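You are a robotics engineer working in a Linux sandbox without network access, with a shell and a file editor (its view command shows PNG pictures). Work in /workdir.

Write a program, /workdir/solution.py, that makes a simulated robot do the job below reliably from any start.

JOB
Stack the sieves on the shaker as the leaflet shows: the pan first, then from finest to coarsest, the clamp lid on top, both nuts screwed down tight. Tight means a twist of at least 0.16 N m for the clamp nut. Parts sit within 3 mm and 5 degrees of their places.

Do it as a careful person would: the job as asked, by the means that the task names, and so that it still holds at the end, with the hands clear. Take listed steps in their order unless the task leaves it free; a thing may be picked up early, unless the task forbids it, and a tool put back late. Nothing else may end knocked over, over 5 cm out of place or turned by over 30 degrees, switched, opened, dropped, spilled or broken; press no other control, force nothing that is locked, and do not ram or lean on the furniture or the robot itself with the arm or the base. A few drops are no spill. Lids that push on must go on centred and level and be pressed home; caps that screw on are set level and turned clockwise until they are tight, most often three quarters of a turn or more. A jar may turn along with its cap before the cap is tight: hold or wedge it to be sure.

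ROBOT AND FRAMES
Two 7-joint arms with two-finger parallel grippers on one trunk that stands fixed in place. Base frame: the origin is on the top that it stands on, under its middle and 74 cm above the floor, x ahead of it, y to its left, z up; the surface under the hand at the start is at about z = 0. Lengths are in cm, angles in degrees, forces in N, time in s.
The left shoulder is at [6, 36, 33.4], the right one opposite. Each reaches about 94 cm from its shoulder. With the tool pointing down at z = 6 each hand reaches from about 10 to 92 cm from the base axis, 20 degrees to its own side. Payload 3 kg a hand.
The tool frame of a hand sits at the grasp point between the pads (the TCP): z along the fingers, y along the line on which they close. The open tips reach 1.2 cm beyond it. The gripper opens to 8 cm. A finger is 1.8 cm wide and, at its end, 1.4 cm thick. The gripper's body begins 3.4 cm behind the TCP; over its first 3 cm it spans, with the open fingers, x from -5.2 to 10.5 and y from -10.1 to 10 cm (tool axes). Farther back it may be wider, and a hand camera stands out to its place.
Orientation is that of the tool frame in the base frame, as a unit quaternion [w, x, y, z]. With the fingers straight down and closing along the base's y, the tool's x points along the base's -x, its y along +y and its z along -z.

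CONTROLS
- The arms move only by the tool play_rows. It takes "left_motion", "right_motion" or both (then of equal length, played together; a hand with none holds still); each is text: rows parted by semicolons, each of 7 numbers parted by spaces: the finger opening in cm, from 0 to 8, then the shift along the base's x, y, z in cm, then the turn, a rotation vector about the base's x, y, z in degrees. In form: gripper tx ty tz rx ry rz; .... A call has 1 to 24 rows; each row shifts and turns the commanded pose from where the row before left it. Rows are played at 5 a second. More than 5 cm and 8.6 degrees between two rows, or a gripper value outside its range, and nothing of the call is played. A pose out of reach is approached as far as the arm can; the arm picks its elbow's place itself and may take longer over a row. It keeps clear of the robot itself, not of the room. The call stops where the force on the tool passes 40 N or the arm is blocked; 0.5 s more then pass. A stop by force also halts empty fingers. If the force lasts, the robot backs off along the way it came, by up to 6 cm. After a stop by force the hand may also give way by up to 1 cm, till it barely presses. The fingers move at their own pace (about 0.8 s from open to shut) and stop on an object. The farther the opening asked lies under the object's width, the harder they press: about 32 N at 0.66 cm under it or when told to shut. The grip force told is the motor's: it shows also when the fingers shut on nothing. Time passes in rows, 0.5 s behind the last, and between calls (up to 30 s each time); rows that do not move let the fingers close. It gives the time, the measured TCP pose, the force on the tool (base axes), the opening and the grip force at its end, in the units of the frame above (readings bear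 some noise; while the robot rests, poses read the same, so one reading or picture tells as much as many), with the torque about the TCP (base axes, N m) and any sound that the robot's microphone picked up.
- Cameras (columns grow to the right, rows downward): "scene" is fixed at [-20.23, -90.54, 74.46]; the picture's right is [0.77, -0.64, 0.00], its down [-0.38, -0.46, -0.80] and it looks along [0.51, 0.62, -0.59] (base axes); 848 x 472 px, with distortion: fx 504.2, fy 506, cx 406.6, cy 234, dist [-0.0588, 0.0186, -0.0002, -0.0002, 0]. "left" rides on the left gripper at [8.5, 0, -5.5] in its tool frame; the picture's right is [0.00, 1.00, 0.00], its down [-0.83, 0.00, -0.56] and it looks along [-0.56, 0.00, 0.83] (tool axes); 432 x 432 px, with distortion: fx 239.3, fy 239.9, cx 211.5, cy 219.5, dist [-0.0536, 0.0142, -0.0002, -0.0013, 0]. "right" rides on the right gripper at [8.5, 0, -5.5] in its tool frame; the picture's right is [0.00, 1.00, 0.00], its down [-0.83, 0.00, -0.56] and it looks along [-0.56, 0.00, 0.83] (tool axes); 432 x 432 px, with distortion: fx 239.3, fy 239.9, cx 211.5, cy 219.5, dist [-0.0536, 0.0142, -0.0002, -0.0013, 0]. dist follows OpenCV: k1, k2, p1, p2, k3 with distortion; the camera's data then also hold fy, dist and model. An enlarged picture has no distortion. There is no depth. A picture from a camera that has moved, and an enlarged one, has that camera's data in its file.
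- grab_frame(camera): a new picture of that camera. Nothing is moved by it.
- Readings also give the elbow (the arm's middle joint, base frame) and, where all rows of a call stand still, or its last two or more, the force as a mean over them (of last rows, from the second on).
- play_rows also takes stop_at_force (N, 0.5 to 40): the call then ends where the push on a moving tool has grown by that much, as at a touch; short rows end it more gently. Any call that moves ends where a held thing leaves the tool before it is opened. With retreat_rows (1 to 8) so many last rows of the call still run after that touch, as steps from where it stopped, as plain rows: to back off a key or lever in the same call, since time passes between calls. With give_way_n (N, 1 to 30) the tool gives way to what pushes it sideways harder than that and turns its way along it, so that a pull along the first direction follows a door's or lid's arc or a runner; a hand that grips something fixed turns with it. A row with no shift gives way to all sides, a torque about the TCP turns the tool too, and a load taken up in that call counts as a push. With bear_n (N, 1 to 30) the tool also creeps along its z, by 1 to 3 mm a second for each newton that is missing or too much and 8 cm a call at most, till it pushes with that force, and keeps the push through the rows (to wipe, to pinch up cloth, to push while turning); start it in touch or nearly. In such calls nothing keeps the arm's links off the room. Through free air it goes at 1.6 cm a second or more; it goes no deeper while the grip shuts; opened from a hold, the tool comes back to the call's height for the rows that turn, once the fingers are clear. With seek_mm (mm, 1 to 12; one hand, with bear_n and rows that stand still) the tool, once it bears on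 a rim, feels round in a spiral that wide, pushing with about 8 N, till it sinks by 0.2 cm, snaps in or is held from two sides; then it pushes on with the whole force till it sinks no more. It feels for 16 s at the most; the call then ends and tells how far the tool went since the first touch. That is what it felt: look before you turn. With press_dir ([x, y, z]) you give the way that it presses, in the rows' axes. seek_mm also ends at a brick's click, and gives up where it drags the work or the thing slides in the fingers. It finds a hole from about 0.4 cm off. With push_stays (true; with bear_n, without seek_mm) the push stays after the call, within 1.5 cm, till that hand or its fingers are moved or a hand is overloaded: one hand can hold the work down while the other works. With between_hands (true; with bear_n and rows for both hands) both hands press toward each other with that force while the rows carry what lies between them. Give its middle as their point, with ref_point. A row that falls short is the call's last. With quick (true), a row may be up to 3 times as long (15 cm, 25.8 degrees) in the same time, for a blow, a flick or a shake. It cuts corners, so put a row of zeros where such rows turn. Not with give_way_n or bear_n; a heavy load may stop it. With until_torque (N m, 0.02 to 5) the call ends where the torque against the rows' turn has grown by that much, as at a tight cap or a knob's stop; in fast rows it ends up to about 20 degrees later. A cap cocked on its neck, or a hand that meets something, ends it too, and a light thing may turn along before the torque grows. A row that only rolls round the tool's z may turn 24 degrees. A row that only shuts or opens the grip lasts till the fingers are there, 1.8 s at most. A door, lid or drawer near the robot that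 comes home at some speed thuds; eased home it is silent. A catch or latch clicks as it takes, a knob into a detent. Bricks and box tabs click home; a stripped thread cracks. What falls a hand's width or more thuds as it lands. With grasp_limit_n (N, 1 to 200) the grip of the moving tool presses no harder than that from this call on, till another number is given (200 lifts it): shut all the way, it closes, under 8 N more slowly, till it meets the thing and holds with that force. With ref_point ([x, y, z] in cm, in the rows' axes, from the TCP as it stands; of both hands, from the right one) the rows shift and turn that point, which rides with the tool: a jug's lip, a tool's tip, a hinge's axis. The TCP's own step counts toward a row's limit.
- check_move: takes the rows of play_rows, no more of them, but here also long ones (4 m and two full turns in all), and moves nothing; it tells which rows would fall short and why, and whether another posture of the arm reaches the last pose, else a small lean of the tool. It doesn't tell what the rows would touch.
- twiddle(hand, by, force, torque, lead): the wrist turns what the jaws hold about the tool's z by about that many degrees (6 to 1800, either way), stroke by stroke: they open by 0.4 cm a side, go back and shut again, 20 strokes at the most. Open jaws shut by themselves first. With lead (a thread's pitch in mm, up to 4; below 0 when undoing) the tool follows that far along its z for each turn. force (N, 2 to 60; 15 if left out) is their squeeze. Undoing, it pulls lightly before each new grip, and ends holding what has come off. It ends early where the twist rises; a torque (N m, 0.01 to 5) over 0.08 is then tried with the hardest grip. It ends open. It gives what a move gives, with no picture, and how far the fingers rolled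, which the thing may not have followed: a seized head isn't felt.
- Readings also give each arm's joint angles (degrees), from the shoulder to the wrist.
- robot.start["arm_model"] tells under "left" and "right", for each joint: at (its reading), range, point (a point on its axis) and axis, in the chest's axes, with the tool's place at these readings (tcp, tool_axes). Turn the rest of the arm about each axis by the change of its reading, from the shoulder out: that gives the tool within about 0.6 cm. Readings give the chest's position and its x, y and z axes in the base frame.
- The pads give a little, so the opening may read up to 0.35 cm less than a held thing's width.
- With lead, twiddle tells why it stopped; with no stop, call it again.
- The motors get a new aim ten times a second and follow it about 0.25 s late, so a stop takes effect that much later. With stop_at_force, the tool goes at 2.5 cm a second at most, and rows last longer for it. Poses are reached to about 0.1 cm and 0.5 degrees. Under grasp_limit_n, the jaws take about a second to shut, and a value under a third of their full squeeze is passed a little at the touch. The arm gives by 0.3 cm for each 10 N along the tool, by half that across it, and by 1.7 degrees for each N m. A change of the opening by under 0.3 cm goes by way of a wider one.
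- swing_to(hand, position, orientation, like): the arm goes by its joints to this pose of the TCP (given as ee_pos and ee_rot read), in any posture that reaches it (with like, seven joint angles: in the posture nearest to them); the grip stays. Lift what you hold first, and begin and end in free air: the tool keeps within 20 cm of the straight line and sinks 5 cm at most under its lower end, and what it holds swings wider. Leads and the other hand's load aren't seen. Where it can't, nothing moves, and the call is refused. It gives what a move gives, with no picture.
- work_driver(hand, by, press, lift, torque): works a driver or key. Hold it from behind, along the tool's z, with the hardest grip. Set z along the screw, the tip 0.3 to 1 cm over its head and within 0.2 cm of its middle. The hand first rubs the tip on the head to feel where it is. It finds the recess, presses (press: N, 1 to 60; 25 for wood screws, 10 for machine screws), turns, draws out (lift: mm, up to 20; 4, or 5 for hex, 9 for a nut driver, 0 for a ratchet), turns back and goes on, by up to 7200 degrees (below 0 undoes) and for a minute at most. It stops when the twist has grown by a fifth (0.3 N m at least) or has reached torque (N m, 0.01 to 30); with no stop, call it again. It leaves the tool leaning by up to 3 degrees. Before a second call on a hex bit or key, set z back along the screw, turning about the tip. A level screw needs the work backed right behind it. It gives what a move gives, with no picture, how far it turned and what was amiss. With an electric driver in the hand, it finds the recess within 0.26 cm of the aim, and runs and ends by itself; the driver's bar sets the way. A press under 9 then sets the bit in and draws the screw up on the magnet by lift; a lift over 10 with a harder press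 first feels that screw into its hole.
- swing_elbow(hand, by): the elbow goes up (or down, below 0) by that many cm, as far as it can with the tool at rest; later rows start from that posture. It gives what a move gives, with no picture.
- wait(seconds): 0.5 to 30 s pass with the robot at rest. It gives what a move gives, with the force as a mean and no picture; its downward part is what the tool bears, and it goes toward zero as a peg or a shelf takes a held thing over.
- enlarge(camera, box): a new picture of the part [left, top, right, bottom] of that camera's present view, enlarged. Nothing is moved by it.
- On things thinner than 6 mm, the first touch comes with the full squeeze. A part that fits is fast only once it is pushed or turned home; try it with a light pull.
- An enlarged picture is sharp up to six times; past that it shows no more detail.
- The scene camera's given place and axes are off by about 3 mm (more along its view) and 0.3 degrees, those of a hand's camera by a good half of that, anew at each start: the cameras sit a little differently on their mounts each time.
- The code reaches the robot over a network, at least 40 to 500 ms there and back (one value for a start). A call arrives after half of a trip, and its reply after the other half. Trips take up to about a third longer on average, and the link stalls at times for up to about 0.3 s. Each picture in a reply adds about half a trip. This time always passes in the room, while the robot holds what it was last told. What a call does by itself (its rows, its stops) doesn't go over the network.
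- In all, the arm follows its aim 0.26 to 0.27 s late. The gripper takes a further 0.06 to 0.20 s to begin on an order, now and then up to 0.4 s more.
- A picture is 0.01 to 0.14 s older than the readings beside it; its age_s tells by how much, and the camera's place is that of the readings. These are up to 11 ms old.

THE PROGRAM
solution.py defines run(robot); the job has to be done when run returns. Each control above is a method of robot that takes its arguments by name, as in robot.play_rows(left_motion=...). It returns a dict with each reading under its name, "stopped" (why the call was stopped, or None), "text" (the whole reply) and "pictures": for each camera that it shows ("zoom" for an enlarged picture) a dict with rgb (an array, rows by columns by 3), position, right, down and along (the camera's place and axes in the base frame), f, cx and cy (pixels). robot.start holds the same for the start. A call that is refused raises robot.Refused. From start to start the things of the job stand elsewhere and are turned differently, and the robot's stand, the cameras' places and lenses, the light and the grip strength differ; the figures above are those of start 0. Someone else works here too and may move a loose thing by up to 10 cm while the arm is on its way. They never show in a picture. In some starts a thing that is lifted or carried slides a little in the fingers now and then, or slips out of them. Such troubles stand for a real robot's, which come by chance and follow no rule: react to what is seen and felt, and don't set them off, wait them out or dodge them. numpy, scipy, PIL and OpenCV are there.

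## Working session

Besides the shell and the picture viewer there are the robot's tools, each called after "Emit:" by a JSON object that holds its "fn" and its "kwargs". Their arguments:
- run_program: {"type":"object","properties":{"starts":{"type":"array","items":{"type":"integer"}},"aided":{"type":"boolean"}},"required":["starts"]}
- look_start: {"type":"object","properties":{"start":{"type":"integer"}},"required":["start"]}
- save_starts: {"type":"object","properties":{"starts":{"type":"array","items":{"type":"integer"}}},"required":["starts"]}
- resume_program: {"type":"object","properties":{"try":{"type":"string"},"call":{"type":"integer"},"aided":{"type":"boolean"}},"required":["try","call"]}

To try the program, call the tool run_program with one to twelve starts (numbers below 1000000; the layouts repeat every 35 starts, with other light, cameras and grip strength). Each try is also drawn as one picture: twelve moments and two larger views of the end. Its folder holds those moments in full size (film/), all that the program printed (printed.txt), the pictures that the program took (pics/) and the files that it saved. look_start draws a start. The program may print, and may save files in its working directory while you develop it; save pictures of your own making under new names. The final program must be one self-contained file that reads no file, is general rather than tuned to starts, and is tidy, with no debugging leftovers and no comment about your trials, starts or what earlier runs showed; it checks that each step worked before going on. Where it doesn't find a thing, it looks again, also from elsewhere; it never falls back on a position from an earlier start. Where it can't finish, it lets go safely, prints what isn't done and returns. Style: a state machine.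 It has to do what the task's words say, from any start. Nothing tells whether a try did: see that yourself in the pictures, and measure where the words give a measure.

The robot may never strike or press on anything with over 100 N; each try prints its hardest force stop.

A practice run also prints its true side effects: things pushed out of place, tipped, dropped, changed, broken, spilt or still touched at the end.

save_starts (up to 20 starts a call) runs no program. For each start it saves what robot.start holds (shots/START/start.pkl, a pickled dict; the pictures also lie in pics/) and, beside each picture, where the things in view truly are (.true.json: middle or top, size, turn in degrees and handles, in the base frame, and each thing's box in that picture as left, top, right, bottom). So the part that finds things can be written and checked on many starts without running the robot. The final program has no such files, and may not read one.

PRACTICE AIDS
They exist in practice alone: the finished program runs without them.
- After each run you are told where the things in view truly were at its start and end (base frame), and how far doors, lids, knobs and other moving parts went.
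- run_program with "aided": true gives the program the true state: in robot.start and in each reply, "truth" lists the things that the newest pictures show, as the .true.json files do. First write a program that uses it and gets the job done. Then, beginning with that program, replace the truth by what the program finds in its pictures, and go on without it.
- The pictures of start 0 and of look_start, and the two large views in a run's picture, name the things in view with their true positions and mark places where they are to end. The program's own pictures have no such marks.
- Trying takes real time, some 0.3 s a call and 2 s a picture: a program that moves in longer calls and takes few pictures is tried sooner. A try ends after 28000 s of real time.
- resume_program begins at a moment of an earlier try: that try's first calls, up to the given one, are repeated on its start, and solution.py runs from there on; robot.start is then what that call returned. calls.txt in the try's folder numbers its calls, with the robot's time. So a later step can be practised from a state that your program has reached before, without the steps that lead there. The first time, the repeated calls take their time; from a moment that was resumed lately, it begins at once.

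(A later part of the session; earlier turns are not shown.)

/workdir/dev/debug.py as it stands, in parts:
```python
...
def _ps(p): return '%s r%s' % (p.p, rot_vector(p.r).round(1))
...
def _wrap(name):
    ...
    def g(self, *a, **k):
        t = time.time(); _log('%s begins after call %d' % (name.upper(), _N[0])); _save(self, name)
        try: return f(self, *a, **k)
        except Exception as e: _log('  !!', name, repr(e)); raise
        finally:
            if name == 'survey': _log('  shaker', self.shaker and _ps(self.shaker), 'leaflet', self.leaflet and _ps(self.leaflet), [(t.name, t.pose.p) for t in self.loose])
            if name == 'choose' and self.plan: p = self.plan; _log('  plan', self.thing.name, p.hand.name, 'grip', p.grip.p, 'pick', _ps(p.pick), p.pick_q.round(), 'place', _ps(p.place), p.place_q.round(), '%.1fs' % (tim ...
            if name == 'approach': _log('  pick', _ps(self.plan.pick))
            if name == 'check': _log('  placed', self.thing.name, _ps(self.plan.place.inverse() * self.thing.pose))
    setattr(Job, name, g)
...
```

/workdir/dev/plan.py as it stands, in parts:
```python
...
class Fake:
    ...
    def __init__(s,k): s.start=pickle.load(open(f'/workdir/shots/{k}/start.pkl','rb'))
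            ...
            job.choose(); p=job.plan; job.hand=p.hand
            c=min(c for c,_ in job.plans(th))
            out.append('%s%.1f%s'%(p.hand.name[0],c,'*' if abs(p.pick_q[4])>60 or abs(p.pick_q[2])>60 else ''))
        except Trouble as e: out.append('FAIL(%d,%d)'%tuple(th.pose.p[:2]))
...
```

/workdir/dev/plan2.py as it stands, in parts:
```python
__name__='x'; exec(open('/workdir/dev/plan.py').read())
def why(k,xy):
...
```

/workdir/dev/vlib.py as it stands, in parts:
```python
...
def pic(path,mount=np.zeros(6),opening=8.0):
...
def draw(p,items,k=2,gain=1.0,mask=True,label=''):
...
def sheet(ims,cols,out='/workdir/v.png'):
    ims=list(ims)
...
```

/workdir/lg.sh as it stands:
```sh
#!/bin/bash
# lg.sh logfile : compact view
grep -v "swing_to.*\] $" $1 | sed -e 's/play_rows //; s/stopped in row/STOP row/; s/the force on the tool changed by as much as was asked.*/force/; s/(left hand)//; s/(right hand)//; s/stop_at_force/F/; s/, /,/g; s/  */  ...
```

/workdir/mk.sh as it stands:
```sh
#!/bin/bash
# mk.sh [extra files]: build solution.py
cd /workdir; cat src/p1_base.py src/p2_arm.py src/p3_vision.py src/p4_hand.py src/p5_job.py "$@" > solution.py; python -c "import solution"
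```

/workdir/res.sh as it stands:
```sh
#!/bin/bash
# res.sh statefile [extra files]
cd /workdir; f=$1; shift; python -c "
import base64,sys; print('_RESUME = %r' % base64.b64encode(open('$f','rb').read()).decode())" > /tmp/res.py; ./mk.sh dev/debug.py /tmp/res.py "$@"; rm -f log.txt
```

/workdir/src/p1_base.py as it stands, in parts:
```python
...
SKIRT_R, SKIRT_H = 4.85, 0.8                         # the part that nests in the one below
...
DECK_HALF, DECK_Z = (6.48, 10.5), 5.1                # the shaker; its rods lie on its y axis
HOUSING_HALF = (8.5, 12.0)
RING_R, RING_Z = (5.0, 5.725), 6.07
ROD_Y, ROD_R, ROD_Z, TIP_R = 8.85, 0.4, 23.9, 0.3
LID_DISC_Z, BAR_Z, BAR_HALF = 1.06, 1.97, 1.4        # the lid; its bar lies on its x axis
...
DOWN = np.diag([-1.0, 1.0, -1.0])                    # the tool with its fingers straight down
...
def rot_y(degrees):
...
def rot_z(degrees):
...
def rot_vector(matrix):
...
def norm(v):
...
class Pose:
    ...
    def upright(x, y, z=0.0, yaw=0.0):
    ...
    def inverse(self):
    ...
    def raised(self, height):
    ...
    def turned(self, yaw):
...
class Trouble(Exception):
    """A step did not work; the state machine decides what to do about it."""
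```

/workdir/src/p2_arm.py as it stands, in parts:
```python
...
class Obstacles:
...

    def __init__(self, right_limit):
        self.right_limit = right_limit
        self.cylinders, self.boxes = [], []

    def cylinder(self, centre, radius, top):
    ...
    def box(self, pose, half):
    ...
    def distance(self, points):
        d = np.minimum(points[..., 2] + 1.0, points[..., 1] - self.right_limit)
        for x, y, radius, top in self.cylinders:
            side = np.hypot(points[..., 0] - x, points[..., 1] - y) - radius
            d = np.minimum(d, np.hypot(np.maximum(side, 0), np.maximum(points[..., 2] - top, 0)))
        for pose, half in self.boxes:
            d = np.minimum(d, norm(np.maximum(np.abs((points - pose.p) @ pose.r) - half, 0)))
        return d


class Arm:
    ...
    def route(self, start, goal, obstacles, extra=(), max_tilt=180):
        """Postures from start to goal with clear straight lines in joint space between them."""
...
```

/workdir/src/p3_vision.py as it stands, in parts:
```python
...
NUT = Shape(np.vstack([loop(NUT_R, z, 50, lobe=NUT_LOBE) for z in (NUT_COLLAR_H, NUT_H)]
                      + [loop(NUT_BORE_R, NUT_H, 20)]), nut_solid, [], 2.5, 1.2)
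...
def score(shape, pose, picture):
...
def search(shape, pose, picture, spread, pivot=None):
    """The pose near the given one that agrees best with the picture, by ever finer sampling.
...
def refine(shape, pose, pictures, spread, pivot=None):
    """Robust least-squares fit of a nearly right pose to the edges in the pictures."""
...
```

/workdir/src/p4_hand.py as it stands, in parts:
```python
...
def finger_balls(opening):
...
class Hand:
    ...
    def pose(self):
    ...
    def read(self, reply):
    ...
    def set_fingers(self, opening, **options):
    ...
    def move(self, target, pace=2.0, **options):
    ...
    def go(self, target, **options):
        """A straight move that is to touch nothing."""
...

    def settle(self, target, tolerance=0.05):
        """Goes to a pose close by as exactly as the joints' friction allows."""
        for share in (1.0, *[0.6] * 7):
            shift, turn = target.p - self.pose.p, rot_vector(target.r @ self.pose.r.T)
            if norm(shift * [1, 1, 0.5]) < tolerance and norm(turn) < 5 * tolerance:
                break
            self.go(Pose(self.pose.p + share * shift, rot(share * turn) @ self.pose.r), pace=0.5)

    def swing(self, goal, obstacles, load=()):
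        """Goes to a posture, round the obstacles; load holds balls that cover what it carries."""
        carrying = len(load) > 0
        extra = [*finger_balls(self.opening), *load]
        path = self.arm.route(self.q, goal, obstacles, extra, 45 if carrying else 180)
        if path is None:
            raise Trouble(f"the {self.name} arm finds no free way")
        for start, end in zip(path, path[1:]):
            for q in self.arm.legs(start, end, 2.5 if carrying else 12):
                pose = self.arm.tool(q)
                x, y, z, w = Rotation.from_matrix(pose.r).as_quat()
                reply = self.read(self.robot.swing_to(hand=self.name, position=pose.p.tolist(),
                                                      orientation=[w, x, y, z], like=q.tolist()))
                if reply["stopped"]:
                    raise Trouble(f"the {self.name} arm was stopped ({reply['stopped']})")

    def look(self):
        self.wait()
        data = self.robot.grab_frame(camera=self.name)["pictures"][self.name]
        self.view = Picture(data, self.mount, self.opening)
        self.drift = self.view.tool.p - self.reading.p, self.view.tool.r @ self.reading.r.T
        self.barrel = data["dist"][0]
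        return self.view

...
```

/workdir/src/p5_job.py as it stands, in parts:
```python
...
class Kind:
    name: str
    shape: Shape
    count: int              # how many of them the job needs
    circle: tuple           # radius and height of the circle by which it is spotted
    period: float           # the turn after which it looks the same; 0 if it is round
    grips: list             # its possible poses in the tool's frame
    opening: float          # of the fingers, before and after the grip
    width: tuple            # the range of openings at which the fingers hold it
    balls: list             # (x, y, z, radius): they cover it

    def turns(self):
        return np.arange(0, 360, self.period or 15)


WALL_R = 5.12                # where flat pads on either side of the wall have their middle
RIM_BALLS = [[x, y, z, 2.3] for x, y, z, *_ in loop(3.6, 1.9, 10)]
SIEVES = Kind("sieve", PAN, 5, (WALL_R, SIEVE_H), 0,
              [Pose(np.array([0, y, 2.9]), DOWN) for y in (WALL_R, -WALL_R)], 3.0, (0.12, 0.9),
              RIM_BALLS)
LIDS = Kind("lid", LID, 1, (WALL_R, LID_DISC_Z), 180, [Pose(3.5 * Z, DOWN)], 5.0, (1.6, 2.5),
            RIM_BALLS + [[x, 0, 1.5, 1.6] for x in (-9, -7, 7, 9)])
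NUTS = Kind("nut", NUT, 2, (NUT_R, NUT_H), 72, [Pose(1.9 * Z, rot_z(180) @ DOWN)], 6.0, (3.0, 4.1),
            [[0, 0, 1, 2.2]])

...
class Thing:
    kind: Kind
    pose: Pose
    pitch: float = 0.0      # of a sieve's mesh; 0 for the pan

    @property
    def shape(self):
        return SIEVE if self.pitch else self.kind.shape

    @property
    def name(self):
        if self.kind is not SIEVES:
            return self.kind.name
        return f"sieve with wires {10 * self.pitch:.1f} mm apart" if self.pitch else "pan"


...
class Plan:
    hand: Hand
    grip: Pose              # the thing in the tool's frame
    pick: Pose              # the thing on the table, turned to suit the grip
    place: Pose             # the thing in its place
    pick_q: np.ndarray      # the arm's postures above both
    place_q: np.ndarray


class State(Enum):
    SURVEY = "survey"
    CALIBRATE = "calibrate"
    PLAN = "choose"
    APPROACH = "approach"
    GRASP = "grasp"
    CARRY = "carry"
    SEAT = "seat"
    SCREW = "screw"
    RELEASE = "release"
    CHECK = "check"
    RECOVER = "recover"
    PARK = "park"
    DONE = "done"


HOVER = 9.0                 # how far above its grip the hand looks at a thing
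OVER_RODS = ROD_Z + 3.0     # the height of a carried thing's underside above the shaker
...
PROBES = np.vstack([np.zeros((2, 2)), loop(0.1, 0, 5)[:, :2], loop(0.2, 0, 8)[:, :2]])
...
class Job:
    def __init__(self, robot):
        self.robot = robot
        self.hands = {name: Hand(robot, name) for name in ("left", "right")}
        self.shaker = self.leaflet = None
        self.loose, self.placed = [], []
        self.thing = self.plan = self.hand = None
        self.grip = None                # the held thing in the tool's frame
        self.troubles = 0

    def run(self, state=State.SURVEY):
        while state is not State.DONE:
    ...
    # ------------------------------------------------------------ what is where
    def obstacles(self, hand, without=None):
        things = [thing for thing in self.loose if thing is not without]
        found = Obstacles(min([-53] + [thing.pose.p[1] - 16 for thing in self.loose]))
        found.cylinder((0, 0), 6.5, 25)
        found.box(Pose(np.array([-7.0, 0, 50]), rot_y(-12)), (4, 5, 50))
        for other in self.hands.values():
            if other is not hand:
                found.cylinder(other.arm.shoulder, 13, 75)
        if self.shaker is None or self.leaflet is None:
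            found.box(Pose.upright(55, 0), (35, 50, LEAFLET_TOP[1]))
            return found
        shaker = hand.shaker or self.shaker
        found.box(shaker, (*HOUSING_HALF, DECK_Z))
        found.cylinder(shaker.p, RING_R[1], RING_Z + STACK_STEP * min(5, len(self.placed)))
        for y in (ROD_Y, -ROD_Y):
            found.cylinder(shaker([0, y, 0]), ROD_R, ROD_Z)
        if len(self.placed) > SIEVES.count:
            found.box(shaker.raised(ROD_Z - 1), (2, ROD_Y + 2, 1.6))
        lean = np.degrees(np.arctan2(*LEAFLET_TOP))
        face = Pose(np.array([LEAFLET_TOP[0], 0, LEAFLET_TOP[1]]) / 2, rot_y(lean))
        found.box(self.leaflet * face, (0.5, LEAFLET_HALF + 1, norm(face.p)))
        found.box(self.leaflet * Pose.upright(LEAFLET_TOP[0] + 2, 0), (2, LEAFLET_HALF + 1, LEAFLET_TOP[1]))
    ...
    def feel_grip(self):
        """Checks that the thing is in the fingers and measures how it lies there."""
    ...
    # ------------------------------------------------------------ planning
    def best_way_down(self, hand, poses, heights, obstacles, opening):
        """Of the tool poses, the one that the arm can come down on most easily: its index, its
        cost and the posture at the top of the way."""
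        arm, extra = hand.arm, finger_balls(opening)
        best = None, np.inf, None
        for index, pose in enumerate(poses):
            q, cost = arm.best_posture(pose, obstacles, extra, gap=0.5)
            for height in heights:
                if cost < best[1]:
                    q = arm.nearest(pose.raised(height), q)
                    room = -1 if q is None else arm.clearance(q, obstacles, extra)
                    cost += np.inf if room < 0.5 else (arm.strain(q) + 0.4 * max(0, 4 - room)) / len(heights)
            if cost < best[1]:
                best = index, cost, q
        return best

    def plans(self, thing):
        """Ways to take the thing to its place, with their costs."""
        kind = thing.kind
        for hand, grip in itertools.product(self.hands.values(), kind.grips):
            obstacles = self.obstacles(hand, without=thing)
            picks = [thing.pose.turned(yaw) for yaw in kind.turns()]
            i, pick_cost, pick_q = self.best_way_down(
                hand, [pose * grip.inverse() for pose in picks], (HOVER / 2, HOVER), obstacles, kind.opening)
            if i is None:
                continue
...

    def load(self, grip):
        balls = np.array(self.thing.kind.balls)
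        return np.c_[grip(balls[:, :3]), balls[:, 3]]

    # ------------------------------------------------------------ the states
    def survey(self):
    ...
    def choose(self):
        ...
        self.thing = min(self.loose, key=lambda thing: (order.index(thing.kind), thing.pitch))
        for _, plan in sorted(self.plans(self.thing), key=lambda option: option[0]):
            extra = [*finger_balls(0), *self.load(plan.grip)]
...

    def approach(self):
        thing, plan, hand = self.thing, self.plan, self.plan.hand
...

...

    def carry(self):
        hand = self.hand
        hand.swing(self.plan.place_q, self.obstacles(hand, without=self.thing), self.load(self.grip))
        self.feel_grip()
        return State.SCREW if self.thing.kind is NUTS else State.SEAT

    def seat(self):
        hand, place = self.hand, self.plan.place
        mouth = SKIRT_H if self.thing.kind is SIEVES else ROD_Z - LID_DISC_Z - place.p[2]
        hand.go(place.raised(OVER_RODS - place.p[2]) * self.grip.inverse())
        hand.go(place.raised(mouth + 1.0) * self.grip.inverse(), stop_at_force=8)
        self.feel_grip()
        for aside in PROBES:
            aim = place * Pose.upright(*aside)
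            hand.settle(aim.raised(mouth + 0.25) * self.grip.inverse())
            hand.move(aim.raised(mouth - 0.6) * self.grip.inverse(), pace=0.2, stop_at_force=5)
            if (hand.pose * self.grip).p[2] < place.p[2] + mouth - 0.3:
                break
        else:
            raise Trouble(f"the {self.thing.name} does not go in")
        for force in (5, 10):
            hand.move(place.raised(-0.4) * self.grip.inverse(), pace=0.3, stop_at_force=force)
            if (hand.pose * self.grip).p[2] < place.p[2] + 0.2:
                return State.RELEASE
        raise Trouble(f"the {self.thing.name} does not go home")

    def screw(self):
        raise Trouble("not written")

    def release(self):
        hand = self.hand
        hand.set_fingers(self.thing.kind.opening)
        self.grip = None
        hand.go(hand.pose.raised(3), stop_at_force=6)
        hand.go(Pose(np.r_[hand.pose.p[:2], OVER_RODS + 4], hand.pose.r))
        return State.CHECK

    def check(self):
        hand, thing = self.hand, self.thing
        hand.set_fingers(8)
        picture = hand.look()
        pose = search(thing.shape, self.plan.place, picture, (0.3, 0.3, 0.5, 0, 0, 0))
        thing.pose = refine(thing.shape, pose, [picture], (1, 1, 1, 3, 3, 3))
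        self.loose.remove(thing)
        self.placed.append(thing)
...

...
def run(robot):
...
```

View /workdir/v.png

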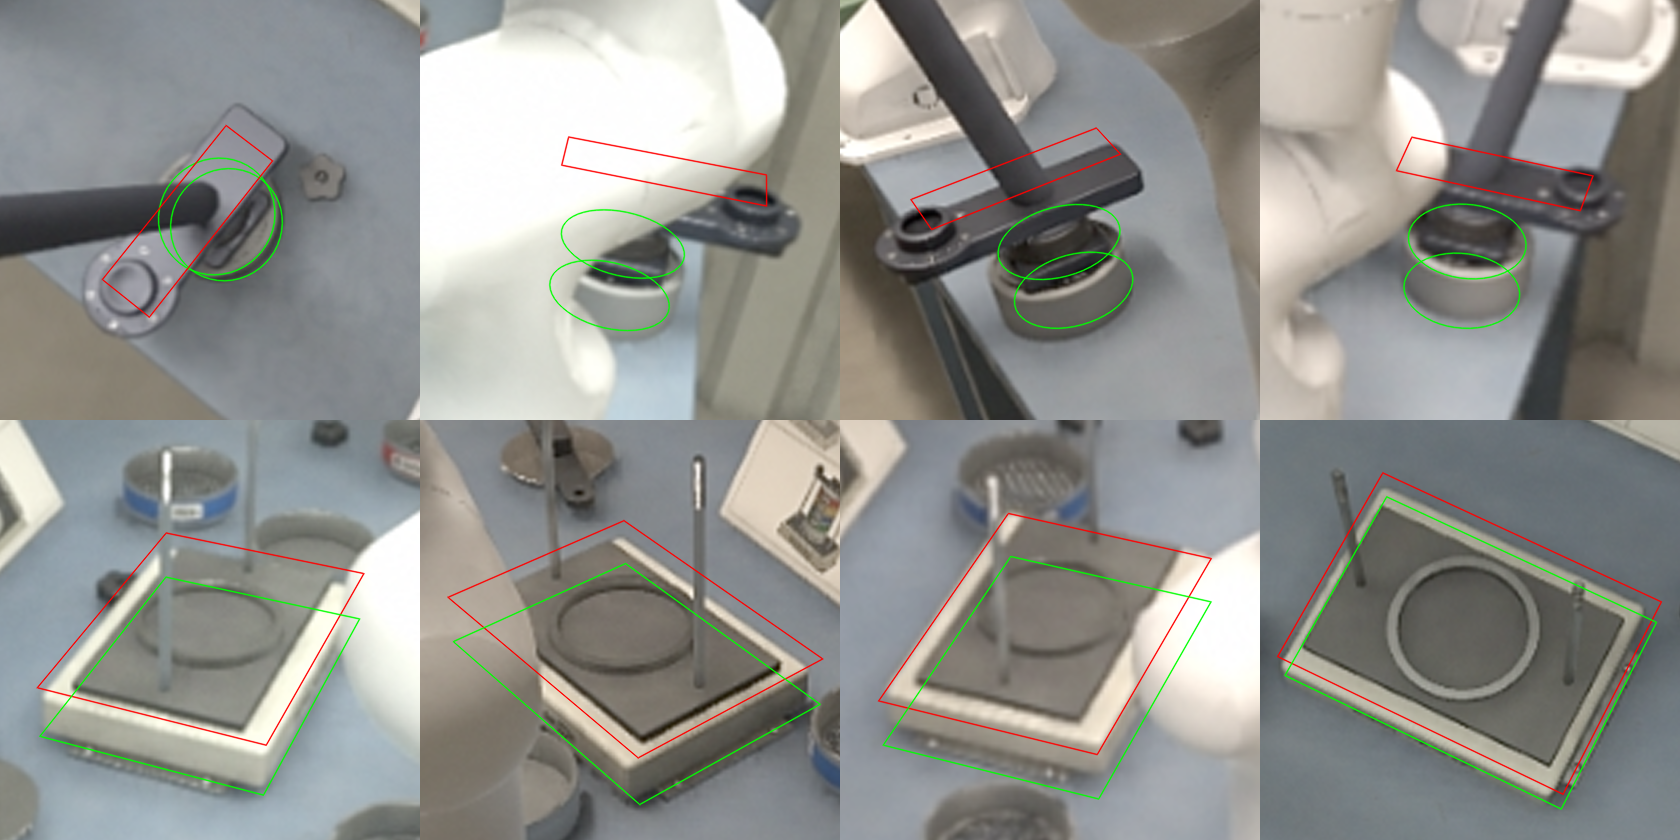

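```bash
cd /workdir && python - <<'EOF'
s=open('src/p1_base.py').read()
s=s.replace("HOUSING_HALF = (8.5, 12.0)","HOUSING_HALF, HOUSING_Z = (7.8, 12.3), 3.7")
open('src/p1_base.py','w').write(s)
s=open('src/p2_arm.py').read()
s=s.replace("points[..., 2] + 1.0, points","points[..., 2] + 0.3, points")
open('src/p2_arm.py','w').write(s)
s=open('src/p5_job.py').read()
s=s.replace("""        found.cylinder((0, 0), 6.5, 25)
        found.box(Pose(np.array([-7.0, 0, 50]), rot_y(-12)), (4, 5, 50))
        for other in self.hands.values():
            if other is not hand:
                found.cylinder(other.arm.shoulder, 13, 75)
""","""        found.cylinder((-0.5, 0), 5, 7)                         # the mast: foot, bracket, pole
        found.box(Pose.upright(-2, 0), (9.7, 2.7, 9))
        found.box(Pose(np.array([-10.0, 0, 50]), rot_y(-13)), (3, 3, 45))
        for other in self.hands.values():
            if other is not hand:
                found.cylinder(other.arm.shoulder, 10, 75)
                found.box(Pose(other.arm.shoulder, np.eye(3)), (8, 15, 9))
""")
s=s.replace("""        found.box(shaker, (*HOUSING_HALF, DECK_Z))
""","""        found.box(shaker, (*HOUSING_HALF, HOUSING_Z))
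        found.box(shaker, (*DECK_HALF, DECK_Z))
""")
s=s.replace("""    grips: list             # its possible poses in the tool's frame
""","""    grips: list             # its possible poses in the tool's frame, with the tool upright
    leans: tuple            # by how much the tool may lean instead, about its closing line
""")
s=s.replace("""for y in (WALL_R, -WALL_R)], 3.0, (0.12, 0.9),
              RIM_BALLS)""","""for y in (WALL_R, -WALL_R)], (22, 35),
              3.0, (0.12, 0.9), RIM_BALLS)""")
s=s.replace("""[Pose(3.5 * Z, DOWN)], 5.0, (1.6, 2.5),
            RIM""","""[Pose(3.5 * Z, DOWN)], (22, 35),
            5.0, (1.6, 2.5), RIM""")
s=s.replace("""NUT_H), 72, [Pose(1.9 * Z, rot_z(180) @ DOWN)], 6.0, (3.0, 4.1),
            [[0""","""NUT_H), 72, [Pose(1.9 * Z, rot_z(a) @ DOWN) for a in (0, 180)],
            (25, 40, -20), 5.5, (3.0, 4.1), [[0""")
s=s.replace("""    place_q: np.ndarray

""","""    place_q: np.ndarray
    final: bool             # False if the place is only a better spot on the table

""")
a=s.index("    def plans(self, thing):"); b=s.index("    def load(self, grip):")
s=s[:a]+'''    def plans(self, thing, lean, spot=None):
        """Ways, with their costs, to take the thing to its place or else to a spot on the table."""
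        kind = thing.kind
        for hand, grip in itertools.product(self.hands.values(), kind.grips):
            grip = Pose(np.zeros(3), rot_y(-lean)) * grip
            obstacles = self.obstacles(hand, without=thing)
            picks = [thing.pose.turned(yaw) for yaw in kind.turns()]
            i, pick_cost, pick_q = self.best_way_down(
                hand, [pose * grip.inverse() for pose in picks], HOVER, obstacles, kind.opening)
            if i is None:
                continue
            target, turns = (spot, np.arange(0, 360, 20)) if spot else self.target(hand)
            places = [target.turned(yaw) for yaw in turns]
            j, place_cost, place_q = self.best_way_down(
                hand, [pose * grip.inverse() for pose in places],
                HOVER if spot else OVER_RODS - target.p[2], obstacles, kind.opening)
            if j is not None:
                yield (pick_cost + place_cost + 0.3 * (hand is not self.hand) + abs(lean) / 40,
                       Plan(hand, grip, picks[i], places[j], pick_q, place_q, spot is None))

    def best_plan(self, thing, leans, spot=None):
        """The cheapest plan for which there is a way from pick to place, or None."""
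        options = []
        for lean in leans:
            options += self.plans(thing, lean, spot)
            options.sort(key=lambda option: option[0])
            while options and (options[0][0] < EASY or lean == leans[-1]):
                _, plan = options.pop(0)
                extra = [*finger_balls(0), *thing.balls(plan.grip)]
                obstacles = self.obstacles(plan.hand, without=thing)
                if plan.hand.arm.route(plan.pick_q, plan.place_q, obstacles, extra, 55) is not None:
                    return plan
        return None

    def free_spots(self, thing):
        """Roomy spots on the table within easy reach, the nearest to the thing first."""
        spots = np.array(list(itertools.product(range(20, 52, 4), range(-40, 44, 4), [1.0])))
        room = np.min([self.obstacles(hand, without=thing, table=False).distance(spots + z * Z)
                       for hand in self.hands.values() for z in (0, 10, 20)], 0)
        spots = spots[room > thing.shape.size + 4]
        return [Pose.upright(x, y) for x, y, _ in spots[np.argsort(norm(spots - thing.pose.p))]]

'''+s[b:]
s=s.replace('''    def load(self, grip):
        balls = np.array(self.thing.kind.balls)
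        return np.c_[grip(balls[:, :3]), balls[:, 3]]

''','')
s=s.replace('''    @property
    def name(self):''','''    def balls(self, grip):
        """Balls in the tool's frame that cover it when it is held like this."""
        balls = np.array(self.kind.balls)
        return np.c_[grip(balls[:, :3]), balls[:, 3]]

    @property
    def name(self):''')
s=s.replace("self.load(self.grip)","self.thing.balls(self.grip)")
s=s.replace("def best_way_down(self, hand, poses, heights, obstacles, opening):","def best_way_down(self, hand, poses, rise, obstacles, opening):")
s=s.replace("""        best = None, np.inf, None
""","""        heights = np.linspace(0, rise, 2 + int(rise / 6))[1:]
        best = None, np.inf, None
""")
a=s.index("        for _, plan in sorted(self.plans(self.thing)"); b=s.index("    def approach(self):")
s=s[:a]+'''        thing, leans = self.thing, (0, *self.thing.kind.leans)
        self.plan = self.best_plan(thing, leans[:1] if thing.kind is NUTS else leans)
        for spot in [] if self.plan else self.free_spots(thing)[::3]:
            self.plan = self.best_plan(thing, leans, spot)
            if self.plan:
                break
        if not self.plan:
            raise Trouble(f"neither arm can take the {thing.name} to its place")
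        return State.APPROACH

'''+s[b:]
s=s.replace("HOVER = 9.0 ","EASY = 3.6                  # a plan that costs less is taken without looking for a better one\nHOVER = 9.0 ")
s=s.replace("def obstacles(self, hand, without=None):","def obstacles(self, hand, without=None, table=True):")
s=s.replace("for thing in self.loose]))\n        found.cylinder((-0.5","for thing in self.loose]), -0.3 if table else -99)\n        found.cylinder((-0.5")
open('src/p5_job.py','w').write(s)
s=open('src/p2_arm.py').read()
s=s.replace("def __init__(self, right_limit):\n        self.right_limit = right_limit","def __init__(self, right_limit, floor):\n        self.right_limit, self.floor = right_limit, floor")
s=s.replace("points[..., 2] + 0.3, points","points[..., 2] - self.floor, points")
open('src/p2_arm.py','w').write(s)
s=open('dev/plan.py').read()
s=s.replace("""            c=min(c for c,_ in job.plans(th))
            out.append('%s%.1f%s'%(p.hand.name[0],c,""","""            lean=rot_vector(p.grip.r@DOWN); c=p.grip.tilt
            out.append('%s%s%s%s'%(p.hand.name[0],'%d'%round(c) if c>1 else '','' if p.final else '>(%d,%d)'%tuple(p.place.p[:2]),""")
open('dev/plan.py','w').write(s)
EOF
python - <<'EOF'
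exec(open('/workdir/src/p1_base.py').read())
g=Pose(np.zeros(3), rot_y(-25))*Pose(2.9*Z,DOWN); t=g.inverse(); print('camera in thing frame',t([8.5,0,-5.5]),'wrist',t([0,0,-20]))
EOF
(python dev/plan.py $(seq 0 17) > /tmp/a.txt & python dev/plan.py $(seq 18 34) > /tmp/b.txt; wait); cat /tmp/a.txt /tmp/b.txt
```

```text
camera in thing frame [-5.37921575  0.         11.47694805] wrist [ 8.45236523  0.         21.02615574]
0 l r r r35 l r r
1 l l* l r l l22 r r
2 l l* r r22 r35 l* r* r25>(48,-12)
3 l l* r r22 l l r r
4 r l35 r r22 l l r l
5 l22 r l35 l r l
6 r r22 l35 l22 l22* r* r20>(48,-20)
7 l l35 r r r35 l r r
8 r r r35 r r35 l r r
9 l l22 l r r35 l r r
10 r r r l35 l l r* l
11 l l* r r22 r35 l l r25>(44,-12)
12 l* r r22 r* l l r
13 l l35 r l35 l22 l r r
14 l l l l l l20>(48,-4) r
15 r l* r r22 l l l r
16 r l35 l r l35 l22* l r
17 l l22 r r22 r35 l r r
18 r r r22 r35 l22 r r
19 r l35 l r r l r r
20 l r r l l l25>(48,24) r
21 l l* l l35 l r r*
22 l l r r r35 r r*
23 r l22 l35 l l22 r r
24 l l* r r l l r l
25 l22 l* r r r35 l r20>(48,-28) r40>(20,-16)*
26 l l35 r r l22 l r* r*
27 l l35 r r r35 r22 r* r
28 l l* l l35 r35 l r* r25>(40,-12)
29 r l* l l* l l r l
30 l l35 r r l35 l r25>(48,-12) r
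31 r r l22* r35 l r20>(36,-4) r
32 r l l l* l l r r
33 r l l l35 l22 l r r
34 l l22 r r r35 l r* r
```

```bash
cd /workdir && python - <<'EOF'
s=open('src/p4_hand.py').read()
a=s.index("                x, y, z, w = Rotation.from_matrix(pose.r).as_quat()"); b=s.index("    def look(self):")
s=s[:a]+'''                x, y, z, w = Rotation.from_matrix(pose.r).as_quat()
                try:
                    stopped = self.read(self.robot.swing_to(
                        hand=self.name, position=pose.p.tolist(), orientation=[w, x, y, z],
                        like=q.tolist()))["stopped"]
                except self.robot.Refused:      # too near the robot for a swing: go there straight
                    stopped = self.go(pose, stop_at_force=15)
                if stopped:
                    raise Trouble(f"the {self.name} arm was stopped ({stopped})")

'''+s[b:]
s=s.replace("45 if carrying else 180","55 if carrying else 180")
open('src/p4_hand.py','w').write(s)
EOF
./res.sh runs/018_start3/st_0200_choose.pkl
```

```text
(no output)
```

Emit:
{"fn": "resume_program", "kwargs": {"try": "018_start3", "call": 200}}

```text
start 3: the program ran to its end; ended at 390 s after 120 calls; force stops 0; side effects: sieve lid is still touched; picture: runs/022_start3/film.png
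truly, at the start (base frame, cm): sieve pan middle [18.8, -3.1, 1.9], turned -27.0 degrees; finest sieve middle [17.3, 52.0, 1.9], turned -67.0 degrees; fine sieve middle [38.1, -24.6, 1.9], turned -44.0 degrees; coarse sieve middle [22.3, 29.8, 1.9], turned -177.0 degrees; coarsest sieve middle [48.8, 6.9, 1.9], turned 166.0 degrees; clamp lid middle [42.6, 41.8, 2.1], turned -73.0 degrees; clamp nut middle [44.0, -9.7, 1.0], turned -82.0 degrees; clamp nut middle [33.9, -10.0, 1.0], turned -27.0 degrees; leaflet middle [66.7, 15.0, 13.3], turned -90.0 degrees
truly, at the end (base frame, cm): sieve pan middle [35.0, 14.9, 7.2], turned -39.0 degrees; finest sieve middle [35.0, 15.0, 10.2], turned -78.0 degrees; fine sieve middle [34.9, 15.0, 13.2], turned -79.0 degrees; coarse sieve middle [34.9, 15.0, 16.2], turned -28.0 degrees; coarsest sieve middle [35.0, 15.1, 19.2], turned 40.0 degrees; clamp lid middle [35.1, 14.9, 23.2], turned -90.0 degrees; clamp nut middle [44.0, -9.7, 1.0], turned -82.0 degrees; clamp nut middle [33.9, -10.0, 1.0], turned -27.0 degrees; leaflet middle [66.7, 15.0, 13.3], turned -90.0 degrees
SEAT: the lid does not go home
```

```bash
cd /workdir && awk '/plan lid/{f=1} f' runs/022_start3/log.txt > /tmp/l.txt; ./lg.sh /tmp/l.txt 230 | tail -32; grep -E "placed|plan " runs/022_start3/log.txt | cut -c1-250
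```

```text
 pick [42.5 41.84 0.07] r[ 0. 0. -72.8]
GRASP begins after call 288
 #289 357s l p[42.52,41.97,7.55] F[-0.2,0.1,-0.8] T[0.0,-0.01,0.01] w4.99 q[-17,6,7,161,-2,13,-80]   err [-0.01 0.11 -0.01] [-0.22 -0.05 0.09]
 #290 359s l {'F': 6} p[42.62,41.57,3.56] F[-0.2,-0.3,-0.5] T[0.0,0.0,0.03] w4.99 q[-13,15,2,159,-7,6,-76]   err [ 0.09 -0.29 -0. ] [ 0.14 0.25 -0.32]
 #291 360s l p[42.54,41.95,3.57] F[-0.9,-0.6,0.0] T[0.02,-0.01,0.03] w4.99 q[-15,15,4,159,-7,6,-77]   err [0.01 0.09 0.01] [-0.13 -0.12 0.25]
 #292 361s l p[42.54,41.97,3.59] F[0.6,0.3,-0.3] T[0.03,0.01,0.0] w4.99 q[-15,15,4,159,-7,6,-77]   err [0. 0.08 0.02] [-0.08 -0.07 0.15]
 #293 362s l p[42.44,41.87,3.58] F[0.1,0.1,0.1] T[0.01,0.0,0.0] w4.99 q[-15,15,4,159,-7,5,-77]   err [-0.1 -0.03 0.01] [-0.08 -0.07 0.15]
 #294 363s l p[42.6,41.85,3.56] F[0.8,-0.3,-0.3] T[-0.05,-0.02,-0.01] w4.99 q[-12,15,2,159,-8,5,-76]   err [ 0.1 -0.01 -0.01] [ 0.59 -0.14 -0.33]
 #295 363s l p[42.5,41.91,3.59] F[0.4,0.2,0.3] T[0.01,0.01,-0.01] w4.99 q[-15,15,4,159,-7,6,-78]   err [-0.06 0.06 0.03] [-0.44 0.02 -0.14]
 #296 365s l p[42.5,41.91,3.58] F[-2.8,-0.3,10.0] T[0.03,0.0,0.01] w2.21 q[-15,15,4,159,-7,6,-78] 
 grip [-0.02 -0.02 3.4 ] [-0.09 0.18 -0.26] w 2.21 score 0.87
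 #299 369s l p[42.48,41.89,12.55] F[-0.4,0.2,-1.0] T[-0.02,-0.01,0.0] w2.21 q[-17,-4,8,162,2,23,-83]   err [-0.04 0. 0. ] [-0.04 0.02 0. ]
 grip [-0. -0.03 3.42] [-0.1 0.05 -0.19] w 2.21 score 0.84
CARRY begins after call 301
 grip [-0.01 -0.02 3.42] [ 0.03 0.01 -0.19] w 2.21 score 0.81
SEAT begins after call 305
 #306 376s l p[34.98,14.96,30.38] F[0.0,0.8,-1.8] T[0.02,-0.02,0.04] w2.21 q[38,-32,-2,154,-1,58,-53]   err [-0.07 -0.03 0.05] [0.02 0.07 0.2 ]
 #307 378s l {'F': 8} p[35.17,14.94,27.22] F[-0.3,0.1,-1.3] T[0.0,0.0,-0.02] w2.21 q[38,-29,-2,157,-1,52,-54]   err [ 0.12 -0.05 -0.05] [ 0.02 0.07 -0.29]
 grip [-0.02 -0.03 3.42] [ 0.01 0.05 -0.18] w 2.21 score 0.83
 #310 380s l p[35.11,15.0,26.4] F[0.7,-0.1,-3.0] T[-0.01,0.01,0.01] w2.21 q[38,-28,-2,158,-1,51,-53]   err [ 0.05 0.01 -0.1 ] [0.03 0.01 0.26]
 #311 381s l p[34.98,15.0,26.51] F[-0.1,-0.1,-1.2] T[0.01,0.0,-0.03] w2.21 q[38,-29,-2,158,-1,51,-53]   err [-0.1 0. 0.05] [ 0.02 0.01 -0.01]
 #312 382s l p[35.04,15.01,26.42] F[-0.9,0.6,-2.1] T[-0.03,-0.02,-0.01] w2.21 q[38,-29,-2,158,-1,51,-54]   err [ 0.01 0.01 -0.08] [ 0.02 0.01 -0.43]
 #313 382s l p[35.09,14.92,26.59] F[-1.1,-0.2,-1.7] T[0.02,-0.04,0.0] w2.21 q[38,-29,-2,158,-1,51,-53]   err [ 0.04 -0.08 0.12] [0.02 0.01 0.42]
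 #314 383s l p[35.12,15.07,26.5] F[-0.1,0.1,-2.3] T[-0.02,-0.01,0.03] w2.21 q[38,-29,-2,158,-1,51,-54]   err [ 0.05 0.11 -0.04] [0.02 0.01 0.16]
 #315 384s l p[35.04,15.02,26.56] F[0.3,-0.3,-1.5] T[-0.03,0.04,0.02] w2.21 q[38,-29,-2,158,-1,50,-54]   err [-0.05 -0. 0.06] [-0.39 -0.23 -0.49]
 #316 385s l p[35.03,15.02,26.48] F[0.4,-1.1,-1.2] T[-0.01,-0.02,-0.05] w2.21 q[38,-29,-2,158,-1,51,-54]   err [-0.02 0.02 -0.04] [ 0.26 0.19 -0.15]
 #317 386s l p[35.02,15.05,26.57] F[-0.3,-1.1,-2.4] T[0.0,-0.03,-0.02] w2.21 q[38,-29,-2,158,-1,51,-53]   err [-0.03 0.05 0.08] [-0.02 -0.02 0.38]
 #318 387s l {'F': 5} p[35.08,14.96,25.58] F[0.3,0.2,-1.9] T[-0.02,0.02,0.01] w2.21 q[38,-28,-2,158,-1,49,-53]   err [ 0.02 -0.03 -0.07] [0.03 0.01 0.26]
 #319 389s l {'F': 5} p[35.11,14.96,25.04] F[-0.7,0.0,-2.2] T[0.02,0.01,-0.04] w2.21 q[38,-27,-2,159,-1,48,-54] ["STOP row 4 : force  err [ 0.05 -0.03 1.68] [0.11 0.09 0.1 ]
 #320 390s l {'F': 10} p[35.11,14.99,24.66] F[0.1,-0.1,-2.5] T[-0.03,0.0,-0.05] w2.21 q[38,-27,-2,159,-1,47,-54] ["STOP row 4 : force  err [ 0.05 -0. 1.3 ] [-0.3 -0.15 0.1 ]
 !! seat Trouble('the lid does not go home')

  plan sieve with wires 5.7 mm apart right grip [-1.09 -5.12  2.69] pick [22.15 29.7  -0.1 ] r[  0.   0. -30.] [61. 45. 13. 87. 18. 46. 88.] place [35.05 15.05 14.27] r[  0.   -0.  119.9] [ 66.   9.   3. 111. -18.  75. -44.] 2.9s
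  placed sieve with wires 5.7 mm apart [-0.05  0.08  0.05] r[-0.1 -0.2 -0. ]
  plan sieve with wires 11.0 mm apart right grip [ 0.   -5.12  2.9 ] pick [48.73  6.77 -0.  ] r[  0.   0. 165.] [  21.   23.   21.  125.  -14.   35. -113.] place [35.05 15.05 17.27] r[-0.  -0.  39.9] [ 65.  12.  -0. 108.   0.  60.  25.] 1.0s
  placed sieve with wires 11.0 mm apart [0.   0.11 0.04] r[0.3 0.1 0. ]
  plan lid left grip [0.  0.  3.5] pick [42.49 41.85 -0.22] r[  0.    0.  -72.8] [-17.  -4.   9. 162.   2.  22. -83.] place [35.   14.93 20.35] r[ -0.  -0. -90.] [ 38. -32.  -2. 154.  -1.  58. -53.] 0.1s
```

View /workdir/runs/022_start3/film.png

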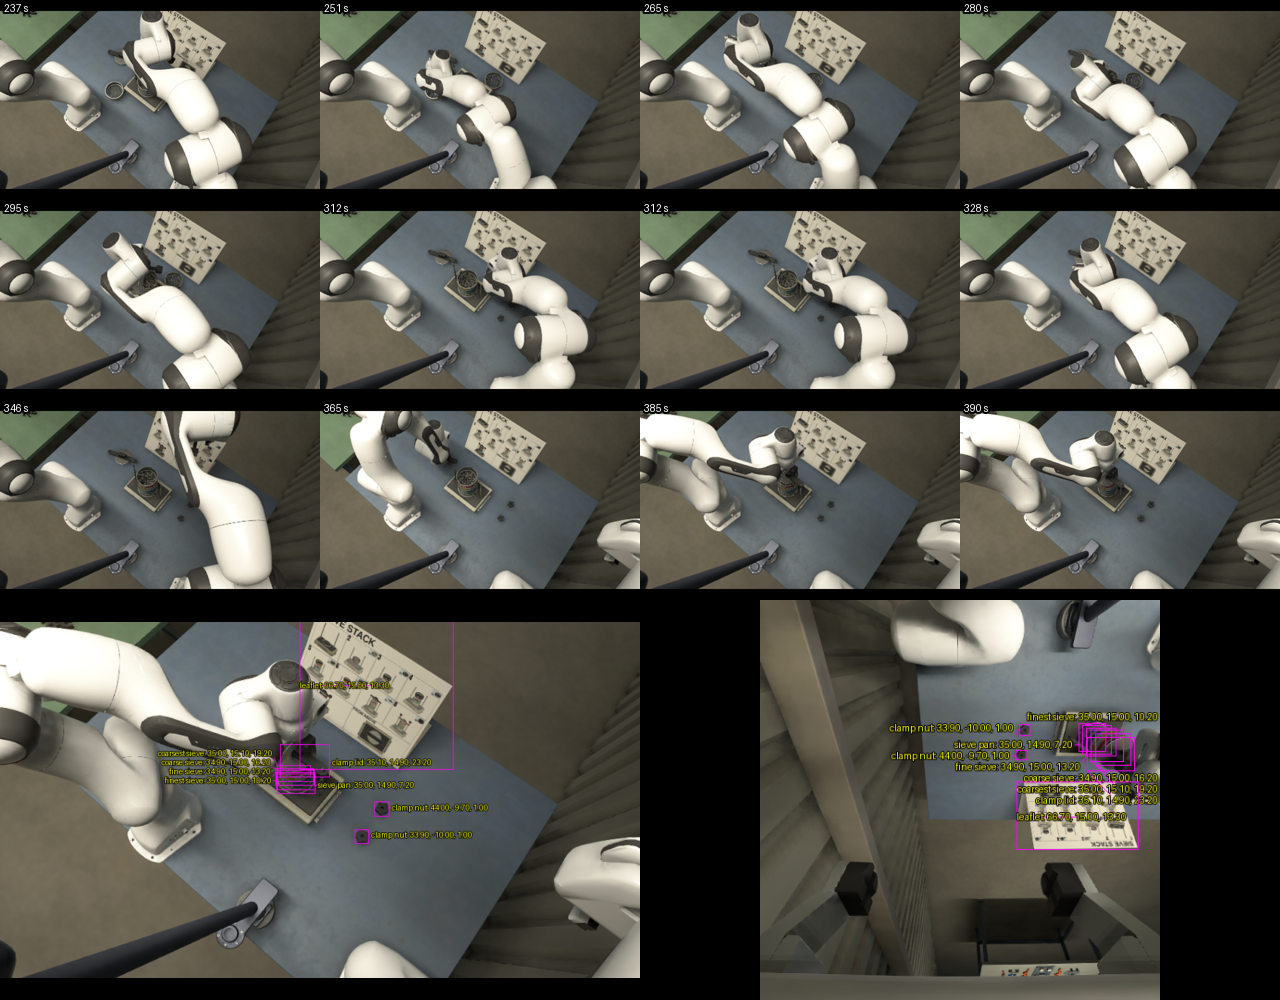

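```bash
cd /workdir && python - <<'EOF'
s=open('src/p5_job.py').read()
a=s.index("    def carry(self):"); b=s.index("    def release(self):")
s=s[:a]+'''    def carry(self):
        hand = self.hand
        hand.swing(self.plan.place_q, self.obstacles(hand, without=self.thing), self.thing.balls(self.grip))
        self.feel_grip()
        if not self.plan.final:
            return State.SET_DOWN
        return State.SCREW if self.thing.kind is NUTS else State.SEAT

    def set_down(self):
        hand, place = self.hand, self.plan.place
        hand.go(place.raised(1.0) * self.grip.inverse(), stop_at_force=6)
        hand.move(place.raised(-0.2) * self.grip.inverse(), pace=0.2, stop_at_force=4)
        self.thing.pose = place
        self.let_go(HOVER)
        return State.PLAN

    def enter(self, place, mouth):
        """Lowers the held thing past the height above its place where a fit begins.  Where it
        comes down on an edge, it is lifted and tried a little to the side."""
        hand = self.hand
        for aside in PROBES:
            aim = place * Pose.upright(*aside)
            hand.settle(aim.raised(mouth + 0.3) * self.grip.inverse())
            hand.move(aim.raised(mouth - 0.6) * self.grip.inverse(), pace=0.2, stop_at_force=5)
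            self.feel_grip()
            pose = hand.pose * self.grip
            if pose.p[2] + SKIRT_R * np.radians(pose.tilt) < place.p[2] + mouth - 0.3:
                return
        raise Trouble(f"the {self.thing.name} does not go in")

    def seat(self):
        hand, place = self.hand, self.plan.place
        mouth = SKIRT_H if self.thing.kind is SIEVES else ROD_Z - LID_DISC_Z - place.p[2]
        hand.go(place.raised(OVER_RODS - place.p[2]) * self.grip.inverse())
        hand.go(place.raised(mouth + 1.0) * self.grip.inverse(), stop_at_force=8)
        self.feel_grip()
        if self.thing.kind is LIDS:
            self.enter(place, mouth)
        self.enter(Pose(place.p + 0.6 * self.top_offset, place.r), SKIRT_H)
        hand.move(place.raised(-0.1) * self.grip.inverse(), pace=0.2, stop_at_force=5)
        self.thing.pose = hand.pose * self.grip
        self.top_offset = (self.thing.pose.p - place.p) * [1, 1, 0]
        return State.RELEASE

    def screw(self):
        raise Trouble("not written")

'''+s[b:]
a=s.index("    def release(self):"); b=s.index("    def check(self):")
s=s[:a]+'''    def let_go(self, rise):
        hand = self.hand
        hand.set_fingers(self.thing.kind.opening)
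        self.grip = None
        hand.go(hand.pose.raised(3), stop_at_force=6)
        hand.go(hand.pose.raised(max(0, rise - 3)))

    def release(self):
        self.let_go(OVER_RODS + 4 - self.hand.pose.p[2])
        return State.CHECK

'''+s[b:]
s=s.replace('''    SEAT = "seat"''','''    SET_DOWN = "set_down"
    SEAT = "seat"''')
s=s.replace('''        self.troubles = 0

''','''        self.top_offset = np.zeros(3)   # how far the top of the stack is off the shaker's axis
        self.troubles = 0

''')
s=s.replace('''        pose = search(thing.shape, self.plan.place, picture, (0.3, 0.3, 0.5, 0, 0, 0))
        thing.pose = refine(thing.shape, pose, [picture], (1, 1, 1, 3, 3, 3))
''','''        pose = Pose.upright(*thing.pose.p[:2], self.plan.place.p[2], thing.pose.yaw)
        thing.pose = refine(thing.shape, pose, [picture], (0.2, 0.2, 0.1, 1, 1, 1))
''')
open('src/p5_job.py','w').write(s)
s=open('src/p4_hand.py').read()
s=s.replace("tolerance=0.05):","tolerance=0.06):").replace("norm(turn) < 5 * tolerance","norm(turn) < 6 * tolerance")
open('src/p4_hand.py','w').write(s)
s=open('dev/debug.py').read()
s=s.replace("_ps(self.plan.place.inverse() * self.thing.pose))","_ps(self.plan.place.inverse() * self.thing.pose), 'score %.2f' % score(self.thing.shape, self.thing.pose, self.hand.view))")
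open('dev/debug.py','w').write(s)
EOF
ls runs/022_start3/*.pkl | tail -3
cat > /tmp/x.py <<'EOF'

def _resumed(job, state):
    job.top_offset = np.array([-0.07, 0.07, 0]); job.run(state)
EOF
./res.sh runs/022_start3/st_0305_seat.pkl /tmp/x.py
```

```text
runs/022_start3/st_0288_grasp.pkl
runs/022_start3/st_0301_carry.pkl
runs/022_start3/st_0305_seat.pkl
```

Emit:
{"fn": "resume_program", "kwargs": {"try": "022_start3", "call": 305}}

```text
start 3: the program ran to its end; ended at 442 s after 61 calls; force stops 0; side effects: sieve knob is still touched; picture: runs/023_start3/film.png
truly, at the start (base frame, cm): sieve pan middle [18.8, -3.1, 1.9], turned -27.0 degrees; finest sieve middle [17.3, 52.0, 1.9], turned -67.0 degrees; fine sieve middle [38.1, -24.6, 1.9], turned -44.0 degrees; coarse sieve middle [22.3, 29.8, 1.9], turned -177.0 degrees; coarsest sieve middle [48.8, 6.9, 1.9], turned 166.0 degrees; clamp lid middle [42.6, 41.8, 2.1], turned -73.0 degrees; clamp nut middle [44.0, -9.7, 1.0], turned -82.0 degrees; clamp nut middle [33.9, -10.0, 1.0], turned -27.0 degrees; leaflet middle [66.7, 15.0, 13.3], turned -90.0 degrees
truly, at the end (base frame, cm): finest sieve middle [35.0, 15.0, 10.2], turned -78.0 degrees; fine sieve middle [34.9, 14.9, 13.2], turned -79.0 degrees; coarse sieve middle [34.9, 14.9, 16.2], turned -28.0 degrees; coarsest sieve middle [34.9, 14.9, 19.2], turned 39.0 degrees; clamp lid middle [35.0, 14.9, 22.4], turned -90.0 degrees; clamp nut middle [35.2, 23.9, 28.0], turned 27.0 degrees; leaflet middle [66.7, 15.0, 13.3], turned -90.0 degrees
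SCREW: not written
```

```bash
cd /workdir && ./lg.sh runs/023_start3/log.txt 200 | grep -vE "^ #[0-9]+ [0-9]+s [lr] p.*err" | cut -c1-220; ls runs/023_start3/pics | tail -4
```

```text
SEAT begins after call 305
 #307 378s l {'F': 8} p[35.12,14.98,27.14] F[-0.1,0.3,-2.1] T[-0.01,-0.02,-0.01] w2.19 q[38,-29,-2,157,-1,52,-54]   err [ 0.07 -0.01 -0.13] [ 0.02 0.07 -0.29]
 grip [ 0. -0.02 3.41] [ 0.01 0.09 -0.12] w 2.19 score 0.84
 #318 387s l {'F': 5} p[35.02,14.92,26.27] F[-0.2,-0.1,-1.6] T[0.02,0.01,0.05] w2.19 q[38,-28,-2,158,-1,50,-54] ["STOP row 3 : force  err [-0.05 -0.08 0.65] [ 0.18 0.1 -0.25]
 grip [ 0. -0.02 3.41] [ 0.01 0.09 -0.13] w 2.19 score 0.80
 #329 396s l {'F': 5} p[35.06,15.01,25.5] F[0.2,-0.3,-1.9] T[0.01,-0.02,-0.01] w2.19 q[37,-28,-2,159,-1,49,-53]   err [ 0.03 0.02 -0.14] [0.17 0.11 0.1 ]
 grip [-0.01 -0.02 3.41] [ 0.03 0.2 -0.12] w 2.19 score 0.76
 #333 400s l {'F': 5} p[34.96,15.03,23.97] F[0.7,-0.8,-0.7] T[-0.01,0.01,0.02] w2.19 q[38,-26,-2,160,-1,46,-54]   err [-0.04 -0.02 0.03] [-0.14 -0.29 -0.3 ]
 grip [-0.01 -0.02 3.42] [ 0.06 0.12 -0.13] w 2.19 score 0.78
 #336 403s l {'F': 5} p[34.96,15.02,23.88] F[0.8,-0.1,-0.6] T[-0.06,-0.05,-0.01] w2.19 q[37,-26,-2,160,-1,46,-53] ["STOP row 2 : force  err [-0.06 -0. 0.21] [-0.12 0.09 0.28]
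RELEASE begins after call 336
 #337 405s l p[34.96,15.03,23.88] F[0.0,0.1,1.1] T[0.01,0.01,-0.02] w4.99 q[37,-26,-2,160,-1,46,-53] 
 #338 406s l {'F': 6} p[35.03,15.02,26.86] F[0.0,0.0,0.2] T[0.01,-0.01,-0.02] w4.99 q[37,-29,-2,158,-1,51,-53]   err [ 0.07 -0.01 -0.02] [0. 0. 0.]
CHECK begins after call 339
 #340 409s l p[35.03,15.01,30.86] F[-0.4,0.5,0.4] T[0.0,0.03,0.03] w7.99 q[37,-33,-2,154,-1,58,-53] 
 placed lid [-0.01 -0.08 0.03] r[0.2 0. 0.1] score 0.66
CHOOSE begins after call 342
 plan nut right grip [0. 0. 1.9] pick [43.91 -9.76 -0.08] r[ 0. 0. -9.7] [ 40. 10. -5. 145. 2. 25. 43.] place [35.06 23.9 23.9 ] r[ 0. -0. 99.9] [ 62. 23. 3. 94. -1. 63. -35.] 0.3s
APPROACH begins after call 342
 pick [44.02 -9.48 -0.03] r[ 0. 0. -9.3]
GRASP begins after call 350
 #353 427s r {'F': 6} p[43.92,-9.4,2.03] F[0.2,-0.2,-0.3] T[-0.02,0.01,-0.01] w5.46 q[36,26,-1,142,2,13,43]   err [-0.06 0.14 0.18] [-0.07 0.14 -0.21]
 #356 431s r p[44.02,-9.56,1.82] F[0.3,0.3,-0.5] T[-0.01,-0.01,0.02] w3.72 q[37,26,-2,142,2,12,43] 
 grip [0.05 0.02 1.87] [-0.29 0.23 0.36] w 3.72 score 0.70
 grip [0.05 0.02 1.87] [-0.29 0.23 0.36] w 3.72 score 0.78
CARRY begins after call 361
 grip [0.05 0.02 1.87] [-0.29 0.23 0.36] w 3.72 score 0.69
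SCREW begins after call 366
 !! screw Trouble('not written')

406_right.json
406_right.png
411_right.json
411_right.png
```

```bash
cd /workdir && ls runs/023_start3/pics/*.png | tail -6; python - <<'EOF'
exec(open('/workdir/dev/vlib.py').read())
fs=sorted(glob.glob('runs/023_start3/pics/*.png'))[-5:]
mount=np.zeros(6)
import re
for l in open('runs/018_start3/log.txt'):
    if 'calibration' in l: print(l.strip())
ims=[]
for f in fs[:2]+fs[-2:]:
    p=pic(f,opening=3.72 if f in fs[-2:] else 8)
    S=p.tool*Pose(np.array([.05,.02,1.87]),DOWN) if f in fs[-2:] else Pose.upright(44.02,-9.48,0,-9.3)
    ims.append(draw(p,[(NUT,S)],2,gain=1.6,label=f[-14:]))
sheet(ims,2)
EOF
```

```text
runs/023_start3/pics/386_left.png
runs/023_start3/pics/393_right.png
runs/023_start3/pics/394_zoom.png
runs/023_start3/pics/403_right.png
runs/023_start3/pics/406_right.png
runs/023_start3/pics/411_right.png
calibration 5 [-0.15  0.04 -0.17 -0.08 -0.11 -0.14] [35.06 15.05  0.  ] r[-0.  -0.  -0.1] 0.021
calibration 5 [ 0.06  0.17 -0.14  0.02  0.04 -0.04] [35.01 14.93  0.08] r[-0. -0.  0.] 0.023
```

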